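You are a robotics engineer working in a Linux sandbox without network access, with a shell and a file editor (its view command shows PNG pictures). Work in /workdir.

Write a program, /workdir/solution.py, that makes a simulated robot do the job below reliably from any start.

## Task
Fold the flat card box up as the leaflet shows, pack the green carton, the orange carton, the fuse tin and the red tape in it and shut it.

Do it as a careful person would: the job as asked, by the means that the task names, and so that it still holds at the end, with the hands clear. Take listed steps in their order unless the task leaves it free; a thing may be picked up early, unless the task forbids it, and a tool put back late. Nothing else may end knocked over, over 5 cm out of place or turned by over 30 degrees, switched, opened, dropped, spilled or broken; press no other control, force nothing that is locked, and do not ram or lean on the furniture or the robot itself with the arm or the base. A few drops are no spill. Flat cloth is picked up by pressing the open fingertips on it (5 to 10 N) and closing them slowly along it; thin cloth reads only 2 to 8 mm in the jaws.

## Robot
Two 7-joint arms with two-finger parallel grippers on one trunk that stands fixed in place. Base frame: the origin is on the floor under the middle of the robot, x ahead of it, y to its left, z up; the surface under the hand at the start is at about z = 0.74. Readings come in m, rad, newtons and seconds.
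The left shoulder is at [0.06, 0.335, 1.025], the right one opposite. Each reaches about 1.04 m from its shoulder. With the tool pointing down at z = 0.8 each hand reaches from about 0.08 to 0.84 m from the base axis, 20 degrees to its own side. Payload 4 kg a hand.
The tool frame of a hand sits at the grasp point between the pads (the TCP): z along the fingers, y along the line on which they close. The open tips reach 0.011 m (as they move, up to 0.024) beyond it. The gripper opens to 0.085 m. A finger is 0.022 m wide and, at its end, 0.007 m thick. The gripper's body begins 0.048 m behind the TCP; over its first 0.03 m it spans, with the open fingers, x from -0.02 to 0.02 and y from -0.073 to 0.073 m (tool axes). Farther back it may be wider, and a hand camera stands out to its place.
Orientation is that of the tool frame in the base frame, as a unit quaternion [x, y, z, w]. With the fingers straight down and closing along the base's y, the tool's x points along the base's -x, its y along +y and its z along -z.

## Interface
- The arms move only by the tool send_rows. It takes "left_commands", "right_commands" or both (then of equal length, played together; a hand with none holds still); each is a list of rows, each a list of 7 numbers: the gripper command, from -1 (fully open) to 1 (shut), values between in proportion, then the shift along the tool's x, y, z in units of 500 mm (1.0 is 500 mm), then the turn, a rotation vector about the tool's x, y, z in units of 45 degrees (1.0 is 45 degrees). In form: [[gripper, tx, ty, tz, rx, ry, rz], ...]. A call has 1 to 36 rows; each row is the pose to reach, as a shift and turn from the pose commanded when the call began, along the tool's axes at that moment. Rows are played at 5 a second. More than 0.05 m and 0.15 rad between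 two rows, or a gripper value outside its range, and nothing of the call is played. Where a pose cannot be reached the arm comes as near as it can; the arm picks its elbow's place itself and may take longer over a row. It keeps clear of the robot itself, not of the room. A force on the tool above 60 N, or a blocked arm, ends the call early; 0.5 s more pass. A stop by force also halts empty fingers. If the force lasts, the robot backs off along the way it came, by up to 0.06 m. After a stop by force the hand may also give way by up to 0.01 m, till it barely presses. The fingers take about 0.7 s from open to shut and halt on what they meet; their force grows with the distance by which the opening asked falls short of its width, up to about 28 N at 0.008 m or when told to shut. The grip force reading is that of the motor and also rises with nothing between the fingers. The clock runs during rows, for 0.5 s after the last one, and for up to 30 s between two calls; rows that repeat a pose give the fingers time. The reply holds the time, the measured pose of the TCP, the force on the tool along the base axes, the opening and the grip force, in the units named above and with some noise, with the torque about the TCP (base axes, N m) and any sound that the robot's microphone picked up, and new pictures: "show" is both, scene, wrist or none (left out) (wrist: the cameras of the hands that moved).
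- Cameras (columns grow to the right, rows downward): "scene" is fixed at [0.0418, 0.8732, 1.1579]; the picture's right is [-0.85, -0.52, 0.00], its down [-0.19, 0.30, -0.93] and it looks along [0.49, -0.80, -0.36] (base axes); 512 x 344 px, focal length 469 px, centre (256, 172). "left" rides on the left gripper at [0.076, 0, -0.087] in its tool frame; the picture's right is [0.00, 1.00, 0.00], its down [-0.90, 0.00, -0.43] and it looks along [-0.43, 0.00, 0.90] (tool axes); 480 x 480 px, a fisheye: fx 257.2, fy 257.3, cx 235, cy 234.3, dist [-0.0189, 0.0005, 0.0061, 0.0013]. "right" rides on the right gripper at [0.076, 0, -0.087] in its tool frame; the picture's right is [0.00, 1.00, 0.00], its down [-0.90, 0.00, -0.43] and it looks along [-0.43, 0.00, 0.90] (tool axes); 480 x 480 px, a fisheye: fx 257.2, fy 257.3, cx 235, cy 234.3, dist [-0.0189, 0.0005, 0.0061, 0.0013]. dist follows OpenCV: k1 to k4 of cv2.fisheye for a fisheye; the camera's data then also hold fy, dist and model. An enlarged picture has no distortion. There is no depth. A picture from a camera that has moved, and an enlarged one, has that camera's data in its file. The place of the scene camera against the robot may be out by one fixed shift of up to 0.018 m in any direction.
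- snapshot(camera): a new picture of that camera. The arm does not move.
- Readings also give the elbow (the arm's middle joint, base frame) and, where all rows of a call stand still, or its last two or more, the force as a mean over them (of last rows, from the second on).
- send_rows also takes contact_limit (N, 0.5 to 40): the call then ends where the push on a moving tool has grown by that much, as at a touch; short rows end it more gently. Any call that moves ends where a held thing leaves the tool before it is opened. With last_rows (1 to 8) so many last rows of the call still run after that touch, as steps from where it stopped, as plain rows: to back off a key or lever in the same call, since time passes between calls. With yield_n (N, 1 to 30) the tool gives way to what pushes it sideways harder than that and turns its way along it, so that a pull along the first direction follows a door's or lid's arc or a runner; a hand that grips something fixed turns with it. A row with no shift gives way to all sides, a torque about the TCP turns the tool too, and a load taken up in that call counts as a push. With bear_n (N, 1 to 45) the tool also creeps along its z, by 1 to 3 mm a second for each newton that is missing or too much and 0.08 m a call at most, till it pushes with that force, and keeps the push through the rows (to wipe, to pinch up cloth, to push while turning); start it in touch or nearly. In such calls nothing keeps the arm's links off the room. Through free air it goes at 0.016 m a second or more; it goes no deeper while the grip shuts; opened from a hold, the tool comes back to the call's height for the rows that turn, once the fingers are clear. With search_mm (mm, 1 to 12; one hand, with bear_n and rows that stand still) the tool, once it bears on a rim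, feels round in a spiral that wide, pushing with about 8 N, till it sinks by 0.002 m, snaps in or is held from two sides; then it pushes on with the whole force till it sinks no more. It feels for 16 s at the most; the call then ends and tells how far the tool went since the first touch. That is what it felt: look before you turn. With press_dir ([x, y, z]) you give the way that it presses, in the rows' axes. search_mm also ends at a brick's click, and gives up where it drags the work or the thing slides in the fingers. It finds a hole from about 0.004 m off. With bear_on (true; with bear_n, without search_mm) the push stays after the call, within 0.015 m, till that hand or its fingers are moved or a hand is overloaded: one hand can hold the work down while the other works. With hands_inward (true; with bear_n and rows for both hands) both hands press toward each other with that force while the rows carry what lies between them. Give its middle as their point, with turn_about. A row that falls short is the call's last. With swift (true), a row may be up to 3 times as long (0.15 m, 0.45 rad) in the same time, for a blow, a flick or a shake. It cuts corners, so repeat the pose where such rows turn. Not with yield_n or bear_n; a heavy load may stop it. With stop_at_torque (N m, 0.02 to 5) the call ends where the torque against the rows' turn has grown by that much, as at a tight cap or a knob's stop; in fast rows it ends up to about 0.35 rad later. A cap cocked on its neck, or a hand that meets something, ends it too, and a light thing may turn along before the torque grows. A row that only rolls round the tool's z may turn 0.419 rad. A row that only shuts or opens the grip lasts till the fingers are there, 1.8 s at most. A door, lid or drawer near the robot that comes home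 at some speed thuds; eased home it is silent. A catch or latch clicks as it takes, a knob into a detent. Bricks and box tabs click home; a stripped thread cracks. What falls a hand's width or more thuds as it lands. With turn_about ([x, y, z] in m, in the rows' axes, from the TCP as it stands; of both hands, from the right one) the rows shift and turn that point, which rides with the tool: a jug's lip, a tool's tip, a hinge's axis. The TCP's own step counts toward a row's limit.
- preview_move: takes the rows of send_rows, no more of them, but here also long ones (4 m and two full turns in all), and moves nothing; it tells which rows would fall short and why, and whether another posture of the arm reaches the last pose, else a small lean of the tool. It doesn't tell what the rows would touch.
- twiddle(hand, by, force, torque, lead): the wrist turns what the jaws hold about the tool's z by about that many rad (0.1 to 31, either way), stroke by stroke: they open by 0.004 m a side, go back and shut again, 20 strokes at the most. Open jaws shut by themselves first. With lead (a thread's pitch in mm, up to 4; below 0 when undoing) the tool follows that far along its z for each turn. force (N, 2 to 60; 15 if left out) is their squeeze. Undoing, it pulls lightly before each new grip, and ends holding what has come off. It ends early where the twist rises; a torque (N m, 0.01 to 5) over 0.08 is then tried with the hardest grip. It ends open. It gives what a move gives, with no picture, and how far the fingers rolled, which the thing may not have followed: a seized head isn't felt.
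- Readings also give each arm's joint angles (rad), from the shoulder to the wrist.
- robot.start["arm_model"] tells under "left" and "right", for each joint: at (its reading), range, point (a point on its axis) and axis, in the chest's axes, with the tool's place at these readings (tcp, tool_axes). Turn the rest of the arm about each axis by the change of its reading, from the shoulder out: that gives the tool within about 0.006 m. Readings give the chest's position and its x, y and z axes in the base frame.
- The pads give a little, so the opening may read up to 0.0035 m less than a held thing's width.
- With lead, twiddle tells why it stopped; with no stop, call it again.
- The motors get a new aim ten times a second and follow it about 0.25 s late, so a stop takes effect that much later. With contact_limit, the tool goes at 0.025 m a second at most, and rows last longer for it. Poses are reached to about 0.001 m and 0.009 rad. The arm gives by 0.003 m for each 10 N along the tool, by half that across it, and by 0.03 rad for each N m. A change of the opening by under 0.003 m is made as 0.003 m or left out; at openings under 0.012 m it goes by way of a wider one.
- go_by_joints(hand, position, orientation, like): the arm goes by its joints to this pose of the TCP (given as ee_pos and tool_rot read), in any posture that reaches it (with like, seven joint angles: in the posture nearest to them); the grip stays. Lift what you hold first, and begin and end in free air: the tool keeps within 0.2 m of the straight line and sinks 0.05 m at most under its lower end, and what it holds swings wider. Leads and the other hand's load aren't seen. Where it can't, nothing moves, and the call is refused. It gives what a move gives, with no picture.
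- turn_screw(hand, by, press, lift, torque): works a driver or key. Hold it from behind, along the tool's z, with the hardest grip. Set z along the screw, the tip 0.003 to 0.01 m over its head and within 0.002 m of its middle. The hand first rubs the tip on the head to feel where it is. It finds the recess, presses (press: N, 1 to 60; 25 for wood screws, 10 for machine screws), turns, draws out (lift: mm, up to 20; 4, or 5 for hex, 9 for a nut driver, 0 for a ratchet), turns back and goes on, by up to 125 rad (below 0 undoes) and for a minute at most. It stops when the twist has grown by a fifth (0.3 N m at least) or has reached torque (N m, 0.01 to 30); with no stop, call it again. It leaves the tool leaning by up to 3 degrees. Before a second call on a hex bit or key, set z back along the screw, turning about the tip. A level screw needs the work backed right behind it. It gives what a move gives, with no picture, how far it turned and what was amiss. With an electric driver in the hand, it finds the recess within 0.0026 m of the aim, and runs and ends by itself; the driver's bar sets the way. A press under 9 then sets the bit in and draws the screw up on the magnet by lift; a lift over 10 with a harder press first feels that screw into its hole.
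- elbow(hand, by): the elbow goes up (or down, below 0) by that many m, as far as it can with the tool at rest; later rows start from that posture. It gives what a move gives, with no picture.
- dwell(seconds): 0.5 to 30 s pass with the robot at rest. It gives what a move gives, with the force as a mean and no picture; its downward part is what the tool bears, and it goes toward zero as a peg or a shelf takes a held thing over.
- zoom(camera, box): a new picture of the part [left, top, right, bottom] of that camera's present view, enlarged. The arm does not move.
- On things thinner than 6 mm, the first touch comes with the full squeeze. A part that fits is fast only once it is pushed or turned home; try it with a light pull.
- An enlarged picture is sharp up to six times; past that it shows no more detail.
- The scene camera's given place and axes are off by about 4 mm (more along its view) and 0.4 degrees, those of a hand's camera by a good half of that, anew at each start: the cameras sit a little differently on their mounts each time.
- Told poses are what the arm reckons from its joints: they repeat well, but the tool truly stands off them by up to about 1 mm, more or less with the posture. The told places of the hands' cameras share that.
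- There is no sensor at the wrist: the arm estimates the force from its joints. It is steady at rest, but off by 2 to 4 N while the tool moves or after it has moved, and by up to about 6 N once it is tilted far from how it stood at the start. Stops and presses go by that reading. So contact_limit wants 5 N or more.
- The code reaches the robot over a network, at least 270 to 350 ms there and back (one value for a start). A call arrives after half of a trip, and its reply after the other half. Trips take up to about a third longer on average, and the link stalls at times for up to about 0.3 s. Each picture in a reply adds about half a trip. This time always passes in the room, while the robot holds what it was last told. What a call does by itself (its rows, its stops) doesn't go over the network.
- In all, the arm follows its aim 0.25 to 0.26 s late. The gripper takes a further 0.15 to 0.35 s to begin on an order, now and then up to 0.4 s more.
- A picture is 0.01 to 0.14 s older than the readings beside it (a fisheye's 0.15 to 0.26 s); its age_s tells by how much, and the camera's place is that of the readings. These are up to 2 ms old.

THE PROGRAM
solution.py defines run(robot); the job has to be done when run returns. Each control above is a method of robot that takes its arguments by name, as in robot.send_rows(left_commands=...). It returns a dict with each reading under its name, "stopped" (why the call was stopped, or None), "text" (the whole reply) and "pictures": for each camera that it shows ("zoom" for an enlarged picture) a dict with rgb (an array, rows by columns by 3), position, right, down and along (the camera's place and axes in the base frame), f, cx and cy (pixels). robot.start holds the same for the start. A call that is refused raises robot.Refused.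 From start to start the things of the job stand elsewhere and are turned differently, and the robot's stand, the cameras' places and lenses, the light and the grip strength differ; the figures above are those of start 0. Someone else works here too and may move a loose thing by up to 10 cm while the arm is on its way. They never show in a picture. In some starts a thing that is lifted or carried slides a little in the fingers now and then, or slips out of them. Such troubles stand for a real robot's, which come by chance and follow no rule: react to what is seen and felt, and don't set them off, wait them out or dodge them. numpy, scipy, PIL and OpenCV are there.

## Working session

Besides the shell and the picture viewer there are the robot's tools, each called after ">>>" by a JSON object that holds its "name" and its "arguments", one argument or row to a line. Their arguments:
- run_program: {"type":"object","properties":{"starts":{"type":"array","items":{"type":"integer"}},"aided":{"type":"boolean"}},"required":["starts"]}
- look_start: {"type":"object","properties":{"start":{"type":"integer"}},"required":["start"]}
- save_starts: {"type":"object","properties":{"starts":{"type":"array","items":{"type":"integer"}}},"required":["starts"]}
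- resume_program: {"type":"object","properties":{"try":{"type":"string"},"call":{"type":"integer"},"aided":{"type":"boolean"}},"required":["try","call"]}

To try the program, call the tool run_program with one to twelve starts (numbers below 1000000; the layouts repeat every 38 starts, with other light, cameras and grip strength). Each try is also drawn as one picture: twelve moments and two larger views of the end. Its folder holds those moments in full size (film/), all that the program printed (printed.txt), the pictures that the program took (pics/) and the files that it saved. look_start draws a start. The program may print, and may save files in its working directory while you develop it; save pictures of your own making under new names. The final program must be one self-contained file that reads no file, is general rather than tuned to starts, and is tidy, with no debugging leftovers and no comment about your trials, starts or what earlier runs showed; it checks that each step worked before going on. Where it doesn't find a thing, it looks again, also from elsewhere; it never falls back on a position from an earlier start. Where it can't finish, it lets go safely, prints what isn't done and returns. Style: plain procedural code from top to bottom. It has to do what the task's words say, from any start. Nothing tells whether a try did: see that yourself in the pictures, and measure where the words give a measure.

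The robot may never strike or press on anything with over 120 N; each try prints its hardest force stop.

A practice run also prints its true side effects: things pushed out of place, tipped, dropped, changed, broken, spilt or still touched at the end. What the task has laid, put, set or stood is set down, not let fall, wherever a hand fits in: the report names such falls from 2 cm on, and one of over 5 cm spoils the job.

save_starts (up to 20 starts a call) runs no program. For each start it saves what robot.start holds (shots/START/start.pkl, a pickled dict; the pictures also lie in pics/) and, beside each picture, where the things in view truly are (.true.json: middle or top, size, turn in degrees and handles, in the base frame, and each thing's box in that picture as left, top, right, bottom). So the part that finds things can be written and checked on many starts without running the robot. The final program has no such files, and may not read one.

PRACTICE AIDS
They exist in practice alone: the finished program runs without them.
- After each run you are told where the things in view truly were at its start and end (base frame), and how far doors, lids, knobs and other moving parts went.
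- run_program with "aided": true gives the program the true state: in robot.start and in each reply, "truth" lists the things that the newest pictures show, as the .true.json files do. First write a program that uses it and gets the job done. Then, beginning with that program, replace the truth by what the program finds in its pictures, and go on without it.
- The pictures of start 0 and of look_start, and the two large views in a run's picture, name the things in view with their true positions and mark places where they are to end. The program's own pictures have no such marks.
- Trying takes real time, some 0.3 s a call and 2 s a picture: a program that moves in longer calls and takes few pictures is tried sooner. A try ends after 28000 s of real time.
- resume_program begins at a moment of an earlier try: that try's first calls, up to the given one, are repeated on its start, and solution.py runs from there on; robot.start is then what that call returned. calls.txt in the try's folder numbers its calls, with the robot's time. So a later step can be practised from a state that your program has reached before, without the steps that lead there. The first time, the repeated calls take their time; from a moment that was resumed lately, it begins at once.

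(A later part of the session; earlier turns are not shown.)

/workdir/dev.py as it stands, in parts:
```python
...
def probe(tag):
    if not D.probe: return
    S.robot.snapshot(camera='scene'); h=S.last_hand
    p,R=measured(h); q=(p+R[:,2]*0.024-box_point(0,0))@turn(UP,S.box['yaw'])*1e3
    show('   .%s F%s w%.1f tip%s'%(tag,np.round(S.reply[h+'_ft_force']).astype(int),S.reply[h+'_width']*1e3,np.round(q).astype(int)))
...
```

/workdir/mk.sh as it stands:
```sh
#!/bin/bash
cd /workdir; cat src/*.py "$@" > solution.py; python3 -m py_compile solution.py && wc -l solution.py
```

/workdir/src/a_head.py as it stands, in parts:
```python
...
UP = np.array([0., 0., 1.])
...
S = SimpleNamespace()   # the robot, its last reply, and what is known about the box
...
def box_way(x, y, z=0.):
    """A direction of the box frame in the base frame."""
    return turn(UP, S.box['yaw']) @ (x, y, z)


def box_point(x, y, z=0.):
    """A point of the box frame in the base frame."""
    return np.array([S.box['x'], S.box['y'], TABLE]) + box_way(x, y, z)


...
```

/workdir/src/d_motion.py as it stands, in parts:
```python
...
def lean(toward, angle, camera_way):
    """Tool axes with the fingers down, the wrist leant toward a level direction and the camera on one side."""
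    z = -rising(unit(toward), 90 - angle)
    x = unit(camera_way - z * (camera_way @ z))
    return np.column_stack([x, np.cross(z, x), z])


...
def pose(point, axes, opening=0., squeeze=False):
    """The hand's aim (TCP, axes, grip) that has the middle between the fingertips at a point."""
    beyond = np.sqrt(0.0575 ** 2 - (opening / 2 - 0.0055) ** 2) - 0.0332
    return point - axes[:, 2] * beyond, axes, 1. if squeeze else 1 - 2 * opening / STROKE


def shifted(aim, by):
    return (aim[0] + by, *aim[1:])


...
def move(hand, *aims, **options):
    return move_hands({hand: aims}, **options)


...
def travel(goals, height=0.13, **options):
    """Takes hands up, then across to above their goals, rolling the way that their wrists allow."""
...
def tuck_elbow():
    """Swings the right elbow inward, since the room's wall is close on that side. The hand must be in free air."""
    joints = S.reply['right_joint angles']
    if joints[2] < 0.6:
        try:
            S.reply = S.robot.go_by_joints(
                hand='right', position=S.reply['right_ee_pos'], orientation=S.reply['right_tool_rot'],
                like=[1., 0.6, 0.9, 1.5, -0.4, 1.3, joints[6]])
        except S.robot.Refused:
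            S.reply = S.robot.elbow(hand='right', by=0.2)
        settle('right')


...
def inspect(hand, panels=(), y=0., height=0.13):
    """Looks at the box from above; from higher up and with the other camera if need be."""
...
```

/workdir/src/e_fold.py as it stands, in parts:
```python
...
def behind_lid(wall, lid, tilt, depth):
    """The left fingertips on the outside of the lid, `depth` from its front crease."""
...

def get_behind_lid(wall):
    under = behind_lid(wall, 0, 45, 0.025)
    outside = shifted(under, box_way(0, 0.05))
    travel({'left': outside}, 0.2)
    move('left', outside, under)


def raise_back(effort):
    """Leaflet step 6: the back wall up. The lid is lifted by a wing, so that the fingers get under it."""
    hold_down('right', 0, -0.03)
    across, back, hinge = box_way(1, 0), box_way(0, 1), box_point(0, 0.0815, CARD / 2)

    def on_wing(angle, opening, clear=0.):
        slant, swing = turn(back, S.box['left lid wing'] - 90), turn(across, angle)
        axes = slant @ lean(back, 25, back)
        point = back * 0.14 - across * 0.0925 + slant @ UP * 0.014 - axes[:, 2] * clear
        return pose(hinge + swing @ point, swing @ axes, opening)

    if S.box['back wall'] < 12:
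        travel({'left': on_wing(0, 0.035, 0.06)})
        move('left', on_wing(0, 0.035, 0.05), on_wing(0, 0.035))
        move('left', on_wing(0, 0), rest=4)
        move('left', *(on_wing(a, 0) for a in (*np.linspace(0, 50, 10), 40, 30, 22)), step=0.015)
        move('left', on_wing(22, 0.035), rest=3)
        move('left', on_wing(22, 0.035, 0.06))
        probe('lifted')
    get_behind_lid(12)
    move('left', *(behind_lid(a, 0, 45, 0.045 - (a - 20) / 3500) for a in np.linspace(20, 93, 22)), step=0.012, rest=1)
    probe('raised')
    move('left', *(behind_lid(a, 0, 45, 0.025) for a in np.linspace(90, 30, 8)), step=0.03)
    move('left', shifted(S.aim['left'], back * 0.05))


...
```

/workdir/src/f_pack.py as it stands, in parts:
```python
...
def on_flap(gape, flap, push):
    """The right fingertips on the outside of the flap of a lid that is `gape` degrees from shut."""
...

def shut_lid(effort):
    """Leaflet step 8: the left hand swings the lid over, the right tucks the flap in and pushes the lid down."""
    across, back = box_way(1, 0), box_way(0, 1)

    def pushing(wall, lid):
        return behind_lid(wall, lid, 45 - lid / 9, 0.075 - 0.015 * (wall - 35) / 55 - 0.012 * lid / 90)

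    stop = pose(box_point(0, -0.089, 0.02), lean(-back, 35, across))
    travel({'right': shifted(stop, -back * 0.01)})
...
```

>>> {"name": "run_program", "arguments": {
  "starts": [1,6,21,22,30,31],
  "aided": true
}}

```text
start 1: the program ran to its end; ended at 179 s after 78 calls; force stops 0; side effects: none; picture: runs/039_start1/film.png
truly, at the start (base frame, m): flat card box middle [0.507, -0.042, 0.741], turned -90.0 degrees; green carton middle [0.488, -0.255, 0.765], turned 6.0 degrees; flat card box inside top [0.508, -0.042, 0.743], turned -90.0 degrees; orange carton middle [0.496, -0.339, 0.763], turned 6.0 degrees; fuse tin middle [0.372, -0.267, 0.761], turned -84.0 degrees; red tape middle [0.38, -0.351, 0.76], turned -84.0 degrees; flat card box wall top middle [0.376, -0.042, 0.741], turned to -0.0 degrees (shut 90.0, open 0.0); flat card box inner wall middle [0.351, -0.042, 0.741], turned to 0.0 degrees (shut 90.0, open 0.0); flat card box front wall middle [0.402, -0.042, 0.741], turned to -0.0 degrees (shut 90.0, open 0.0); flat card box left front ear middle [0.4, 0.077, 0.741], turned to -0.0 degrees (shut 90.0, open 0.0); small goods board middle [0.431, -0.303, 0.745], turned -84.0 degrees; flat card box left side middle [0.507, 0.077, 0.741], turned to 0.0 degrees (shut 90.0, open 0.0); flat card box right front ear middle [0.4, -0.161, 0.741], turned to -0.0 degrees (shut 90.0, open 0.0); flat card box right side middle [0.506, -0.161, 0.741], turned to 0.0 degrees (shut 90.0, open 0.0); flat card box back wall middle [0.611, -0.042, 0.741], turned to -0.0 degrees (shut 90.0, open 0.0); flat card box left back ear middle [0.611, 0.077, 0.741], turned to 0.0 degrees (shut 90.0, open 0.0)
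truly, at the end (base frame, m): flat card box middle [0.507, -0.042, 0.741], turned -90.0 degrees; green carton middle [0.467, -0.009, 0.757], turned 0.0 degrees; flat card box inside top [0.508, -0.042, 0.743], turned -90.0 degrees; orange carton middle [0.549, -0.009, 0.755], turned 0.0 degrees; fuse tin middle [0.467, -0.069, 0.753], turned 10.0 degrees; red tape middle [0.545, -0.071, 0.752], turned 6.0 degrees; flat card box left side middle [0.507, 0.077, 0.742], turned to 0.0 degrees (shut 90.0, open 0.0); flat card box front wall middle [0.402, -0.042, 0.742], turned to 0.0 degrees (shut 90.0, open 0.0); flat card box back wall middle [0.611, -0.042, 0.742], turned to 0.0 degrees (shut 90.0, open 0.0); flat card box left back ear middle [0.611, 0.077, 0.742], turned to 0.0 degrees (shut 90.0, open 0.0); flat card box wall top middle [0.377, -0.042, 0.742], turned to -0.0 degrees (shut 90.0, open 0.0); flat card box left front ear middle [0.4, 0.077, 0.742], turned to 0.0 degrees (shut 90.0, open 0.0); flat card box right side middle [0.506, -0.161, 0.742], turned to 0.0 degrees (shut 90.0, open 0.0); flat card box inner wall middle [0.351, -0.042, 0.742], turned to -0.0 degrees (shut 90.0, open 0.0); flat card box right back ear middle [0.61, -0.161, 0.742], turned to 0.0 degrees (shut 90.0, open 0.0); flat card box right front ear middle [0.4, -0.161, 0.742], turned to 0.0 degrees (shut 90.0, open 0.0)
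truly, parts that move: flat card box wall top turns from 90 (shut) to 0 (open) degrees: -0 at the start, -0 to -0 on the way, -0 at the end; flat card box inner wall turns from 90 (shut) to 0 (open) degrees: 0 at the start, 0 to 0 on the way, -0 at the end; flat card box front wall turns from 90 (shut) to 0 (open) degrees: -0 at the start, -0 to -0 on the way, 0 at the end; flat card box left front ear turns from 90 (shut) to 0 (open) degrees: -0 at the start, -0 to -0 on the way, 0 at the end; flat card box left side turns from 90 (shut) to 0 (open) degrees: 0 at the start, 0 to 0 on the way, 0 at the end; flat card box right front ear turns from 90 (shut) to 0 (open) degrees: -0 at the start, -0 to -0 on the way, 0 at the end; flat card box right side turns from 90 (shut) to 0 (open) degrees: 0 at the start, 0 to 0 on the way, 0 at the end; flat card box back wall turns from 90 (shut) to 0 (open) degrees: -0 at the start, -0 to -0 on the way, 0 at the end
The box is folded, packed and shut.

start 6: the program ran to its end; ended at 305 s after 131 calls; force stops 0; side effects: none; picture: runs/039_start6/film.png
truly, at the start (base frame, m): flat card box middle [0.624, 0.157, 0.741], turned -1.0 degrees; green carton middle [0.628, -0.102, 0.765], turned 11.0 degrees; flat card box inside top [0.624, 0.158, 0.743], turned -1.0 degrees; orange carton middle [0.644, -0.185, 0.763], turned 11.0 degrees; fuse tin middle [0.513, -0.124, 0.761], turned -79.0 degrees; red tape middle [0.529, -0.207, 0.76], turned -79.0 degrees; small goods board middle [0.575, -0.155, 0.745], turned -79.0 degrees; flat card box left front ear middle [0.503, 0.052, 0.741], turned to -0.0 degrees (shut 90.0, open 0.0); flat card box left side middle [0.505, 0.159, 0.741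], turned to 0.0 degrees (shut 90.0, open 0.0); flat card box left back ear middle [0.507, 0.262, 0.741], turned to 0.0 degrees (shut 90.0, open 0.0); flat card box front wall middle [0.622, 0.052, 0.741], turned to -0.0 degrees (shut 90.0, open 0.0); flat card box wall top middle [0.622, 0.027, 0.741], turned to -0.0 degrees (shut 90.0, open 0.0); flat card box inner wall middle [0.622, 0.001, 0.741], turned to 0.0 degrees (shut 90.0, open 0.0); flat card box back wall middle [0.626, 0.261, 0.741], turned to -0.0 degrees (shut 90.0, open 0.0); flat card box left lid wing middle [0.519, 0.365, 0.741], turned to 0.0 degrees (shut 90.0, open 0.0); flat card box right front ear middle [0.741, 0.048, 0.741], turned to -0.0 degrees (shut 90.0, open 0.0)
truly, at the end (base frame, m): flat card box middle [0.624, 0.157, 0.741], turned -1.0 degrees; green carton middle [0.51, 0.189, 0.757], turned 0.0 degrees; flat card box inside top [0.624, 0.159, 0.743], turned -1.0 degrees; orange carton middle [0.642, -0.185, 0.763], turned 14.0 degrees; fuse tin middle [0.513, -0.124, 0.761], turned -79.0 degrees; red tape middle [0.529, -0.207, 0.76], turned -79.0 degrees; small goods board middle [0.575, -0.155, 0.745], turned -79.0 degrees; flat card box left front ear middle [0.504, 0.052, 0.742], turned to 0.0 degrees (shut 90.0, open 0.0); flat card box left lid wing middle [0.519, 0.365, 0.742], turned to 0.0 degrees (shut 90.0, open 0.0); flat card box lid flap middle [0.63, 0.455, 0.741], turned to 0.0 degrees (shut 90.0, open 0.0); flat card box inner wall middle [0.622, 0.001, 0.742], turned to -0.0 degrees (shut 90.0, open 0.0); flat card box wall top middle [0.622, 0.027, 0.742], turned to -0.0 degrees (shut 90.0, open 0.0); flat card box lid middle [0.628, 0.36, 0.742],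 turned to -0.0 degrees (shut 90.0, open 0.0); flat card box left back ear middle [0.507, 0.263, 0.742], turned to 0.0 degrees (shut 90.0, open 0.0); flat card box front wall middle [0.623, 0.053, 0.742], turned to 0.0 degrees (shut 90.0, open 0.0); flat card box left side middle [0.505, 0.159, 0.741], turned to 0.0 degrees (shut 90.0, open 0.0)
truly, parts that move: flat card box left front ear turns from 90 (shut) to 0 (open) degrees: -0 at the start, -0 to -0 on the way, 0 at the end; flat card box left side turns from 90 (shut) to 0 (open) degrees: 0 at the start, 0 to 0 on the way, 0 at the end; flat card box left back ear turns from 90 (shut) to 0 (open) degrees: 0 at the start, 0 to 0 on the way, 0 at the end; flat card box front wall turns from 90 (shut) to 0 (open) degrees: -0 at the start, -0 to -0 on the way, 0 at the end; flat card box wall top turns from 90 (shut) to 0 (open) degrees: -0 at the start, -0 to -0 on the way, -0 at the end; flat card box inner wall turns from 90 (shut) to 0 (open) degrees: 0 at the start, 0 to 0 on the way, -0 at the end; flat card box back wall turns from 90 (shut) to 0 (open) degrees: -0 at the start, -0 to -0 on the way, 0 at the end; flat card box left lid wing turns from 90 (shut) to 0 (open) degrees: 0 at the start, 0 to 0 on the way, 0 at the end
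Not done: packing the goods, shutting the lid (pack failed: a pose is out of reach).

start 21: the program ran to its end; ended at 183 s after 78 calls; force stops 0; side effects: none; picture: runs/039_start21/film.png
truly, at the start (base frame, m): flat card box middle [0.546, -0.002, 0.741], turned -66.0 degrees; green carton middle [0.391, -0.343, 0.765], turned 133.0 degrees; flat card box inside top [0.548, -0.002, 0.743], turned -66.0 degrees; orange carton middle [0.452, -0.285, 0.763], turned 133.0 degrees; fuse tin middle [0.471, -0.428, 0.761], turned 43.0 degrees; red tape middle [0.532, -0.37, 0.76], turned 43.0 degrees; flat card box inner wall middle [0.404, -0.066, 0.741], turned to 0.0 degrees (shut 90.0, open 0.0); flat card box wall top middle [0.427, -0.055, 0.741], turned to -0.0 degrees (shut 90.0, open 0.0); flat card box front wall middle [0.451, -0.045, 0.741], turned to -0.0 degrees (shut 90.0, open 0.0); flat card box left front ear middle [0.4, 0.063, 0.741], turned to -0.0 degrees (shut 90.0, open 0.0); small goods board middle [0.464, -0.359, 0.745], turned 43.0 degrees; flat card box left side middle [0.498, 0.107, 0.741], turned to 0.0 degrees (shut 90.0, open 0.0); flat card box right front ear middle [0.497, -0.155, 0.741], turned to -0.0 degrees (shut 90.0, open 0.0); flat card box right side middle [0.595, -0.111, 0.741], turned to 0.0 degrees (shut 90.0, open 0.0); flat card box back wall middle [0.641, 0.04, 0.741], turned to -0.0 degrees (shut 90.0, open 0.0); flat card box left back ear middle [0.592, 0.149, 0.741], turned to 0.0 degrees (shut 90.0, open 0.0)
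truly, at the end (base frame, m): flat card box middle [0.546, -0.002, 0.741], turned -66.0 degrees; green carton middle [0.506, 0.029, 0.757], turned -180.0 degrees; flat card box inside top [0.548, -0.002, 0.743], turned -66.0 degrees; orange carton middle [0.589, 0.029, 0.755], turned 180.0 degrees; fuse tin middle [0.506, -0.031, 0.753], turned 134.0 degrees; red tape middle [0.584, -0.033, 0.752], turned 134.0 degrees; flat card box left side middle [0.498, 0.107, 0.742], turned to 0.0 degrees (shut 90.0, open 0.0); flat card box back wall middle [0.642, 0.04, 0.742], turned to 0.0 degrees (shut 90.0, open 0.0); flat card box front wall middle [0.451, -0.045, 0.742], turned to 0.0 degrees (shut 90.0, open 0.0); flat card box left back ear middle [0.593, 0.149, 0.742], turned to 0.0 degrees (shut 90.0, open 0.0); flat card box wall top middle [0.427, -0.055, 0.742], turned to -0.0 degrees (shut 90.0, open 0.0); flat card box left front ear middle [0.4, 0.063, 0.742], turned to 0.0 degrees (shut 90.0, open 0.0); flat card box right side middle [0.595, -0.111, 0.742], turned to 0.0 degrees (shut 90.0, open 0.0); flat card box inner wall middle [0.404, -0.066, 0.742], turned to -0.0 degrees (shut 90.0, open 0.0); flat card box right back ear middle [0.689, -0.069, 0.742], turned to 0.0 degrees (shut 90.0, open 0.0); flat card box lid middle [0.732, 0.081, 0.742], turned to -0.0 degrees (shut 90.0, open 0.0)
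truly, parts that move: flat card box inner wall turns from 90 (shut) to 0 (open) degrees: 0 at the start, 0 to 0 on the way, -0 at the end; flat card box wall top turns from 90 (shut) to 0 (open) degrees: -0 at the start, -0 to -0 on the way, -0 at the end; flat card box front wall turns from 90 (shut) to 0 (open) degrees: -0 at the start, -0 to -0 on the way, 0 at the end; flat card box left front ear turns from 90 (shut) to 0 (open) degrees: -0 at the start, -0 to -0 on the way, 0 at the end; flat card box left side turns from 90 (shut) to 0 (open) degrees: 0 at the start, 0 to 0 on the way, 0 at the end; flat card box right front ear turns from 90 (shut) to 0 (open) degrees: -0 at the start, -0 to -0 on the way, 0 at the end; flat card box right side turns from 90 (shut) to 0 (open) degrees: 0 at the start, 0 to 0 on the way, 0 at the end; flat card box back wall turns from 90 (shut) to 0 (open) degrees: -0 at the start, -0 to -0 on the way, 0 at the end
The box is folded, packed and shut.

start 22: the program ran to its end; ended at 195 s after 82 calls; force stops 0; side effects: none; picture: runs/039_start22/film.png
truly, at the start (base frame, m): flat card box middle [0.371, 0.208, 0.741], turned -79.0 degrees; green carton middle [0.455, -0.118, 0.765], turned 2.0 degrees; flat card box inside top [0.373, 0.208, 0.743], turned -79.0 degrees; orange carton middle [0.458, -0.202, 0.763], turned 2.0 degrees; fuse tin middle [0.338, -0.122, 0.761], turned -88.0 degrees; red tape middle [0.341, -0.206, 0.76], turned -88.0 degrees; flat card box back wall middle [0.474, 0.227, 0.741], turned to -0.0 degrees (shut 90.0, open 0.0); small goods board middle [0.394, -0.162, 0.745], turned -88.0 degrees; flat card box lid middle [0.571, 0.246, 0.741], turned to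 0.0 degrees (shut 90.0, open 0.0); flat card box right back ear middle [0.496, 0.11, 0.741], turned to 0.0 degrees (shut 90.0, open 0.0); flat card box right lid wing middle [0.595, 0.139, 0.741], turned to 0.0 degrees (shut 90.0, open 0.0); flat card box right side middle [0.394, 0.091, 0.741], turned to 0.0 degrees (shut 90.0, open 0.0); flat card box left back ear middle [0.451, 0.344, 0.741], turned to 0.0 degrees (shut 90.0, open 0.0); flat card box left lid wing middle [0.553, 0.354, 0.741], turned to 0.0 degrees (shut 90.0, open 0.0); flat card box lid flap middle [0.664, 0.264, 0.741], turned to 0.0 degrees (shut 90.0, open 0.0); flat card box left side middle [0.349, 0.325, 0.741], turned to 0.0 degrees (shut 90.0, open 0.0)
truly, at the end (base frame, m): flat card box middle [0.372, 0.208, 0.741], turned -79.0 degrees; green carton middle [0.379, 0.241, 0.757], turned 0.0 degrees; flat card box inside top [0.373, 0.208, 0.743], turned -79.0 degrees; orange carton middle [0.461, 0.239, 0.755], turned 0.0 degrees; fuse tin middle [0.38, 0.181, 0.753], turned 2.0 degrees; red tape middle [0.458, 0.181, 0.752], turned 2.0 degrees; flat card box back wall middle [0.474, 0.228, 0.741], turned to 0.0 degrees (shut 90.0, open 0.0); flat card box left back ear middle [0.451, 0.344, 0.742], turned to 0.0 degrees (shut 90.0, open 0.0); flat card box left side middle [0.349, 0.325, 0.742], turned to 0.0 degrees (shut 90.0, open 0.0); flat card box lid middle [0.571, 0.247, 0.741], turned to -0.0 degrees (shut 90.0, open 0.0); flat card box right back ear middle [0.496, 0.111, 0.742], turned to 0.0 degrees (shut 90.0, open 0.0); flat card box right side middle [0.394, 0.091, 0.742], turned to 0.0 degrees (shut 90.0, open 0.0); flat card box front wall middle [0.269, 0.188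, 0.742], turned to 0.0 degrees (shut 90.0, open 0.0); flat card box left lid wing middle [0.553, 0.354, 0.742], turned to 0.0 degrees (shut 90.0, open 0.0); flat card box wall top middle [0.244, 0.183, 0.742], turned to -0.0 degrees (shut 90.0, open 0.0); flat card box left front ear middle [0.244, 0.305, 0.742], turned to 0.0 degrees (shut 90.0, open 0.0)
truly, parts that move: flat card box back wall turns from 90 (shut) to 0 (open) degrees: -0 at the start, -0 to -0 on the way, 0 at the end; flat card box lid turns from 90 (shut) to 0 (open) degrees: 0 at the start, 0 to 0 on the way, -0 at the end; flat card box right back ear turns from 90 (shut) to 0 (open) degrees: 0 at the start, 0 to 0 on the way, 0 at the end; flat card box right lid wing turns from 90 (shut) to 0 (open) degrees: 0 at the start, 0 to 0 on the way, 0 at the end; flat card box right side turns from 90 (shut) to 0 (open) degrees: 0 at the start, 0 to 0 on the way, 0 at the end; flat card box left back ear turns from 90 (shut) to 0 (open) degrees: 0 at the start, 0 to 0 on the way, 0 at the end; flat card box left lid wing turns from 90 (shut) to 0 (open) degrees: 0 at the start, 0 to 0 on the way, 0 at the end; flat card box lid flap turns from 90 (shut) to 0 (open) degrees: 0 at the start, 0 to 0 on the way, -0 at the end
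The box is folded, packed and shut.

start 30: the program ran to its end; ended at 184 s after 77 calls; force stops 0; side effects: none; picture: runs/039_start30/film.png
truly, at the start (base frame, m): flat card box middle [0.463, 0.032, 0.741], turned -93.0 degrees; green carton middle [0.346, -0.257, 0.765], turned -178.0 degrees; flat card box inside top [0.465, 0.031, 0.743], turned -93.0 degrees; orange carton middle [0.342, -0.173, 0.763], turned -178.0 degrees; fuse tin middle [0.463, -0.252, 0.761], turned 92.0 degrees; red tape middle [0.459, -0.168, 0.76], turned 92.0 degrees; flat card box left side middle [0.47, 0.15, 0.741], turned to 0.0 degrees (shut 90.0, open 0.0); flat card box front wall middle [0.359, 0.038, 0.741], turned to -0.0 degrees (shut 90.0, open 0.0); flat card box back wall middle [0.567, 0.025, 0.741], turned to -0.0 degrees (shut 90.0, open 0.0); flat card box wall top middle [0.333, 0.039, 0.741], turned to -0.0 degrees (shut 90.0, open 0.0); flat card box left front ear middle [0.364, 0.157, 0.741], turned to -0.0 degrees (shut 90.0, open 0.0); flat card box left back ear middle [0.574, 0.144, 0.741], turned to 0.0 degrees (shut 90.0, open 0.0); flat card box right side middle [0.456, -0.087, 0.741], turned to 0.0 degrees (shut 90.0, open 0.0); flat card box inner wall middle [0.308, 0.041, 0.741], turned to 0.0 degrees (shut 90.0, open 0.0); flat card box right front ear middle [0.35, -0.081, 0.741], turned to -0.0 degrees (shut 90.0, open 0.0); flat card box right back ear middle [0.56, -0.093, 0.741], turned to 0.0 degrees (shut 90.0, open 0.0)
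truly, at the end (base frame, m): flat card box middle [0.463, 0.032, 0.741], turned -93.0 degrees; green carton middle [0.423, 0.064, 0.757], turned 180.0 degrees; flat card box inside top [0.465, 0.031, 0.743], turned -93.0 degrees; orange carton middle [0.505, 0.064, 0.755], turned -180.0 degrees; fuse tin middle [0.424, 0.004, 0.753], turned -178.0 degrees; red tape middle [0.502, 0.004, 0.752], turned -178.0 degrees; flat card box left side middle [0.47, 0.15, 0.742], turned to 0.0 degrees (shut 90.0, open 0.0); flat card box front wall middle [0.359, 0.038, 0.742], turned to 0.0 degrees (shut 90.0, open 0.0); flat card box back wall middle [0.567, 0.025, 0.742], turned to 0.0 degrees (shut 90.0, open 0.0); flat card box wall top middle [0.333, 0.039, 0.742], turned to -0.0 degrees (shut 90.0, open 0.0); flat card box left front ear middle [0.364, 0.157, 0.742], turned to 0.0 degrees (shut 90.0, open 0.0); flat card box left back ear middle [0.574, 0.144, 0.742], turned to 0.0 degrees (shut 90.0, open 0.0); flat card box right side middle [0.456, -0.087, 0.742], turned to 0.0 degrees (shut 90.0, open 0.0); flat card box inner wall middle [0.308, 0.041, 0.742], turned to -0.0 degrees (shut 90.0, open 0.0); flat card box right front ear middle [0.35, -0.081, 0.742], turned to 0.0 degrees (shut 90.0, open 0.0); flat card box right back ear middle [0.56, -0.093, 0.742], turned to 0.0 degrees (shut 90.0, open 0.0)
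truly, parts that move: flat card box left side turns from 90 (shut) to 0 (open) degrees: 0 at the start, 0 to 0 on the way, 0 at the end; flat card box front wall turns from 90 (shut) to 0 (open) degrees: -0 at the start, -0 to -0 on the way, 0 at the end; flat card box back wall turns from 90 (shut) to 0 (open) degrees: -0 at the start, -0 to -0 on the way, 0 at the end; flat card box wall top turns from 90 (shut) to 0 (open) degrees: -0 at the start, -0 to -0 on the way, -0 at the end; flat card box left front ear turns from 90 (shut) to 0 (open) degrees: -0 at the start, -0 to -0 on the way, 0 at the end; flat card box left back ear turns from 90 (shut) to 0 (open) degrees: 0 at the start, 0 to 0 on the way, 0 at the end; flat card box right side turns from 90 (shut) to 0 (open) degrees: 0 at the start, 0 to 0 on the way, 0 at the end; flat card box inner wall turns from 90 (shut) to 0 (open) degrees: 0 at the start, 0 to 0 on the way, -0 at the end
The box is folded, packed and shut.

start 31: the program ran to its end; ended at 212 s after 87 calls; force stops 0; side effects: none; picture: runs/039_start31/film.png
truly, at the start (base frame, m): flat card box middle [0.423, 0.063, 0.741], turned -98.0 degrees; green carton middle [0.401, -0.289, 0.765], turned -99.0 degrees; flat card box inside top [0.425, 0.063, 0.743], turned -98.0 degrees; orange carton middle [0.318, -0.276, 0.763], turned -99.0 degrees; fuse tin middle [0.42, -0.174, 0.761], turned 171.0 degrees; red tape middle [0.337, -0.161, 0.76], turned 171.0 degrees; flat card box back wall middle [0.526, 0.048, 0.741], turned to -0.0 degrees (shut 90.0, open 0.0); flat card box left side middle [0.44, 0.181, 0.741], turned to 0.0 degrees (shut 90.0, open 0.0); flat card box left back ear middle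 [0.543, 0.166, 0.741], turned to 0.0 degrees (shut 90.0, open 0.0); small goods board middle [0.37, -0.221, 0.745], turned 171.0 degrees; flat card box front wall middle [0.32, 0.078, 0.741], turned to -0.0 degrees (shut 90.0, open 0.0); flat card box right side middle [0.406, -0.055, 0.741], turned to 0.0 degrees (shut 90.0, open 0.0); flat card box wall top middle [0.294, 0.082, 0.741], turned to -0.0 degrees (shut 90.0, open 0.0); flat card box right back ear middle [0.508, -0.07, 0.741], turned to 0.0 degrees (shut 90.0, open 0.0); flat card box left front ear middle [0.335, 0.197, 0.741], turned to -0.0 degrees (shut 90.0, open 0.0); flat card box lid middle [0.624, 0.034, 0.741], turned to 0.0 degrees (shut 90.0, open 0.0)
truly, at the end (base frame, m): flat card box middle [0.423, 0.063, 0.741], turned -98.0 degrees; green carton middle [0.383, 0.095, 0.757], turned 180.0 degrees; flat card box inside top [0.425, 0.063, 0.743], turned -98.0 degrees; orange carton middle [0.464, 0.095, 0.755], turned -180.0 degrees; fuse tin middle [0.383, 0.036, 0.753], turned -101.0 degrees; red tape middle [0.46, 0.034, 0.752], turned -99.0 degrees; flat card box left side middle [0.44, 0.181, 0.742], turned to 0.0 degrees (shut 90.0, open 0.0); flat card box front wall middle [0.32, 0.078, 0.742], turned to 0.0 degrees (shut 90.0, open 0.0); flat card box back wall middle [0.526, 0.048, 0.742], turned to 0.0 degrees (shut 90.0, open 0.0); flat card box wall top middle [0.294, 0.082, 0.742], turned to -0.0 degrees (shut 90.0, open 0.0); flat card box left front ear middle [0.335, 0.197, 0.742], turned to 0.0 degrees (shut 90.0, open 0.0); flat card box left back ear middle [0.543, 0.166, 0.742], turned to 0.0 degrees (shut 90.0, open 0.0); flat card box right side middle [0.406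, -0.055, 0.742], turned to 0.0 degrees (shut 90.0, open 0.0); flat card box inner wall middle [0.269, 0.086, 0.742], turned to -0.0 degrees (shut 90.0, open 0.0); flat card box right front ear middle [0.3, -0.039, 0.742], turned to 0.0 degrees (shut 90.0, open 0.0); flat card box right back ear middle [0.508, -0.07, 0.742], turned to 0.0 degrees (shut 90.0, open 0.0)
truly, parts that move: flat card box back wall turns from 90 (shut) to 0 (open) degrees: -0 at the start, -0 to -0 on the way, 0 at the end; flat card box left side turns from 90 (shut) to 0 (open) degrees: 0 at the start, 0 to 0 on the way, 0 at the end; flat card box left back ear turns from 90 (shut) to 0 (open) degrees: 0 at the start, 0 to 0 on the way, 0 at the end; flat card box front wall turns from 90 (shut) to 0 (open) degrees: -0 at the start, -0 to -0 on the way, 0 at the end; flat card box right side turns from 90 (shut) to 0 (open) degrees: 0 at the start, 0 to 0 on the way, 0 at the end; flat card box wall top turns from 90 (shut) to 0 (open) degrees: -0 at the start, -0 to -0 on the way, -0 at the end; flat card box right back ear turns from 90 (shut) to 0 (open) degrees: 0 at the start, 0 to 0 on the way, 0 at the end; flat card box left front ear turns from 90 (shut) to 0 (open) degrees: -0 at the start, -0 to -0 on the way, 0 at the end
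The box is folded, packed and shut.
```

```bash
cd /workdir && cat runs/039_start22/log.txt | cut -c1-150; for s in 1 6 21 30 31; do echo == $s; grep -v "goods\|touch\|^pack\|^end\|^shut" runs/039_start$s/log.txt | cut -c1-170 | uniq | head -14; done
```

```text
     tuck (0.178, -0.26) -> 0.66 -0.211
     tuck (-0.127, -0.1489) -> 0.527 -0.0772
cal True e(-0.2,-0.1,0.1) [-0.0, -1.0, -3.8, -0.1, 0.2, -0.2] [0.8, 2.0, 0.9, -0.0, 0.1, -0.1]
  goods8 O0.96(0,1,1;-1) R0.90(1,1,1) G0.85(0,1,-4;-1) F0.80(-2,3,-7)
pack green carton call 19
  goods9 O1.01(-1,-0,-4;-0) G0.96(-1,0,-4;-0) F0.88(-4,-0,-6)
   touch 3.5 F 1.1 w60.0 f0
   took  w37.5 f8 roll 2
   touch -0.4 F 0.2 w37.5 f8
  goods10 G0.84(0,0,-1;0)
pack orange carton call 34
  goods11 O1.04(-1,0,-3;0) R1.02(-2,-0,-3)
   touch 3.0 F 0.9 w62.1 f0
   took  w39.6 f8 roll 2
   touch -0.6 F -0.9 w39.6 f7
  goods12 O0.91(-0,0,-3;-0) G0.85(-0,0,-3;0)
pack fuse tin call 49
     tuck (0.548, -0.17) -> 0.637 -0.1579
  goods13 R1.04(-0,-1,-3) F0.86(-2,0,-5)
   touch 4.9 F 0.8 w67.2 f0
   took  w44.7 f18 roll 360
   touch 0.2 F 0.8 w44.7 f18
  goods14 F0.96(-0,1,-3) O0.92(-0,1,-3;-0) G0.85(0,1,-3;0)
pack red tape call 65
     tuck (0.468, -0.2239) -> 0.344 -0.2389
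  goods15 R1.01(0,0,-1)
   touch 5.3 F 5.0 w65.7 f3
   took  w51.9 f18 roll 360
   touch -0.1 F 0.8 w51.9 f18
     tuck (0.482, -0.003) -> 0.569 0.003
  goods16 F0.96(0,1,-3) O0.92(-0,1,-3;0) R0.87(1,1,-2) G0.86(0,1,-3;-0)
shut_lid call 82
end 
== 1
     tuck (0.496, -0.2961) -> 0.993 -0.239
     tuck (0.098, -0.1961) -> 0.628 -0.119
cal True e(0.3,0.4,0.3) [2.0, -2.0, 5.0, 0.0, 0.2, 0.2] [0.0, -1.2, 1.6, -0.1, 0.3, -0.1]
   took  w37.6 f11 roll 6
   took  w39.6 f12 roll 6
   took  w44.9 f20 roll 360
   took  w51.7 f20 roll 360
== 6
     tuck (0.476, -0.252) -> 0.867 -0.207
     tuck (0.028, -0.1229) -> 0.503 -0.0681
cal True e(-0.5,0.9,0.6) [0.2, -3.1, 0.4, -0.3, -0.1, -0.7] [2.7, -1.1, 5.1, -0.1, 0.4, -0.5]
   took  w37.6 f7 roll 12
   took  w39.5 f7 roll 12
  FAILED a pose is out of reach call 41
     > right hand out of reach, approached as far as the arm can: row 16 (row 16: joint 4 at its end (1 is at the shoulder); short by 0.019 m and 0.017 rad)
  NOT DONE call 52
     tuck (0.555, -0.173) -> 0.735 -0.146
   took  w39.5 f7 roll 13
  FAILED a pose is out of reach call 61
     > right hand out of reach, approached as far as the arm can: row 16 (row 16: joint 4 at its end (1 is at the shoulder); short by 0.021 m and 0.017 rad)
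  NOT DONE call 72
   took  w39.5 f6 roll 14
== 21
     tuck (0.569, -0.2859) -> 0.99 -0.2371
     tuck (0.077, -0.1779) -> 0.609 -0.1032
cal True e(-0.1,-0.8,-0.5) [1.9, -0.4, 0.5, -0.2, 0.2, 0.1] [1.3, 0.7, -4.1, -0.1, -0.1, 0.1]
   took  w37.6 f9 roll 314
   took  w39.7 f10 roll 314
   took  w44.7 f20 roll 360
   took  w50.4 f20 roll 360
== 30
     tuck (0.106, -0.1599) -> 0.597 -0.0959
cal True e(0.7,-0.1,-0.2) [2.4, -0.2, 9.7, 0.3, -0.1, 0.1] [-1.8, 0.9, -0.4, -0.3, 0.1, -0.1]
   took  w37.6 f10 roll 2
   took  w39.6 f10 roll 3
   took  w44.9 f18 roll 360
   took  w52.0 f19 roll 360
== 31
     tuck (0.002, -0.1579) -> 0.555 -0.091
cal True e(-0.8,-0.6,0.2) [-0.9, -2.0, 5.5, -0.0, 0.2, 0.1] [0.7, 0.3, -3.9, 0.0, -0.1, 0.0]
     tuck (0.574, -0.2407) -> 0.546 -0.2449
   took  w37.7 f9 roll 81
     tuck (0.536, -0.0028) -> 0.497 -0.0061
     tuck (0.562, -0.256) -> 0.056 -0.3061
   took  w39.2 f10 roll 81
     tuck (0.449, -0.1959) -> 0.738 -0.1498
   took  w44.4 f17 roll 360
   took  w51.2 f17 roll 360
```

```bash
cd /workdir && python3 - <<'E'
f=open('src/f_pack.py').read()
i=f.index("def shut_lid(")
f=f[:i]+'''def swing_lid():
    """The left hand swings the lid over from where it stands, while the right keeps the box from sliding."""
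    def pushing(wall, lid):
        return behind_lid(wall, lid, 45 - lid / 9, 0.075 - 0.015 * (wall - 35) / 55 - 0.012 * lid / 90)

    back, now = box_way(0, 1), min(S.box['back wall'] + S.box['lid'], 150)
    stop = pose(box_point(0, -0.089, 0.02), lean(-back, 35, box_way(1, 0)))
    raising = [pushing(a, 0) for a in np.linspace(35, 90, 10) if a > now - 20]
    closing = [pushing(90, a) for a in np.linspace(0, 55, 10) if 90 + a > now - 20]
    travel({'right': shifted(stop, -back * 0.01)})
    move('right', shifted(stop, -back * 0.01), stop)
    get_behind_lid(behind_lid(now - 10, 0, 45, 0.025) if now < 55 else (raising + closing)[0])
    move('left', *raising, step=0.025)
    move('left', *closing, step=0.012)
    probe('lid55')
    move('right', shifted(stop, UP * 0.02 - back * 0.02), shifted(stop, UP * 0.04 - back * 0.06),
         shifted(stop, UP * 0.1 - back * 0.06))
    move('left', *(pushing(90, a) for a in (55, 62, 68)), step=0.012, rest=1)
    probe('lid68')


def shut_lid(effort):
    """Leaflet step 8: the right hand tucks the flap in and pushes the lid down; the left backs the back wall."""
    back, gaping = box_way(0, 1), S.box['back wall'] + S.box['lid'] < 166
    backing = pose(box_point(0, 0.093, 0.034), lean(back, 25, back))
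    shut = pose(box_point(0, -0.055, 0.0495 - 0.001 * effort), lean(-back, 10, box_way(1, 0)))
    if gaping:
        swing_lid()
        move('right', on_flap(22, 50, -0.03), on_flap(22, 50, 0), on_flap(21, 56, 0.001), step=0.015, rest=1)
        move('left', shifted(S.aim['left'], UP * 0.03 + back * 0.02))
    else:
        travel({'left': shifted(backing, back * 0.03), 'right': shifted(shut, -back * 0.035)})
    move('left', shifted(backing, back * 0.03 + UP * 0.06), shifted(backing, back * 0.03))
    move('left', backing, step=0.01)
    probe('backed')
    if gaping:
        move('right', *(on_flap(21 - 2 * t, 56 + 47 * t, 0.001 + 0.007 * t) for t in np.linspace(0, 1, 8)),
             step=0.006, rest=1)
        probe('fold')
        move('right', *(on_flap(gape, 103, 0.008) for gape in np.linspace(19, 11, 6)), step=0.006, rest=1)
        probe('tuck')
        move('right', on_flap(11, 103, -0.012), step=0.006)
        probe('free')
    move('right', shifted(shut, UP * 0.05 - back * 0.035), shifted(shut, UP * 0.045))
    move('right', shut, step=0.008, rest=2)
    probe('down')
    move('left', shifted(backing, back * 0.03))


def lid_shut():
    inspect('right', ['back wall'], 0, 0.2)
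    return S.box['back wall'] + S.box['lid'] > 175
'''
open('src/f_pack.py','w').write(f)
e=open('src/e_fold.py').read()
e=e.replace("""def get_behind_lid(wall):
    under = behind_lid(wall, 0, 45, 0.025)
    outside = shifted(under, box_way(0, 0.05))
    travel({'left': outside}, 0.2)
    move('left', outside, under)""","""def get_behind_lid(aim):
    outside = shifted(aim, box_way(0, 0.05))
    travel({'left': outside}, 0.2)
    move('left', outside, aim)""").replace("get_behind_lid(12)","get_behind_lid(behind_lid(12, 0, 45, 0.025))")
open('src/e_fold.py','w').write(e)
d=open('src/d_motion.py').read()
d=d.replace("joints[2] < 0.6","joints[2] < 0.3")
open('src/d_motion.py','w').write(d)
E
./mk.sh dev.py
```

```text
1388 solution.py
```

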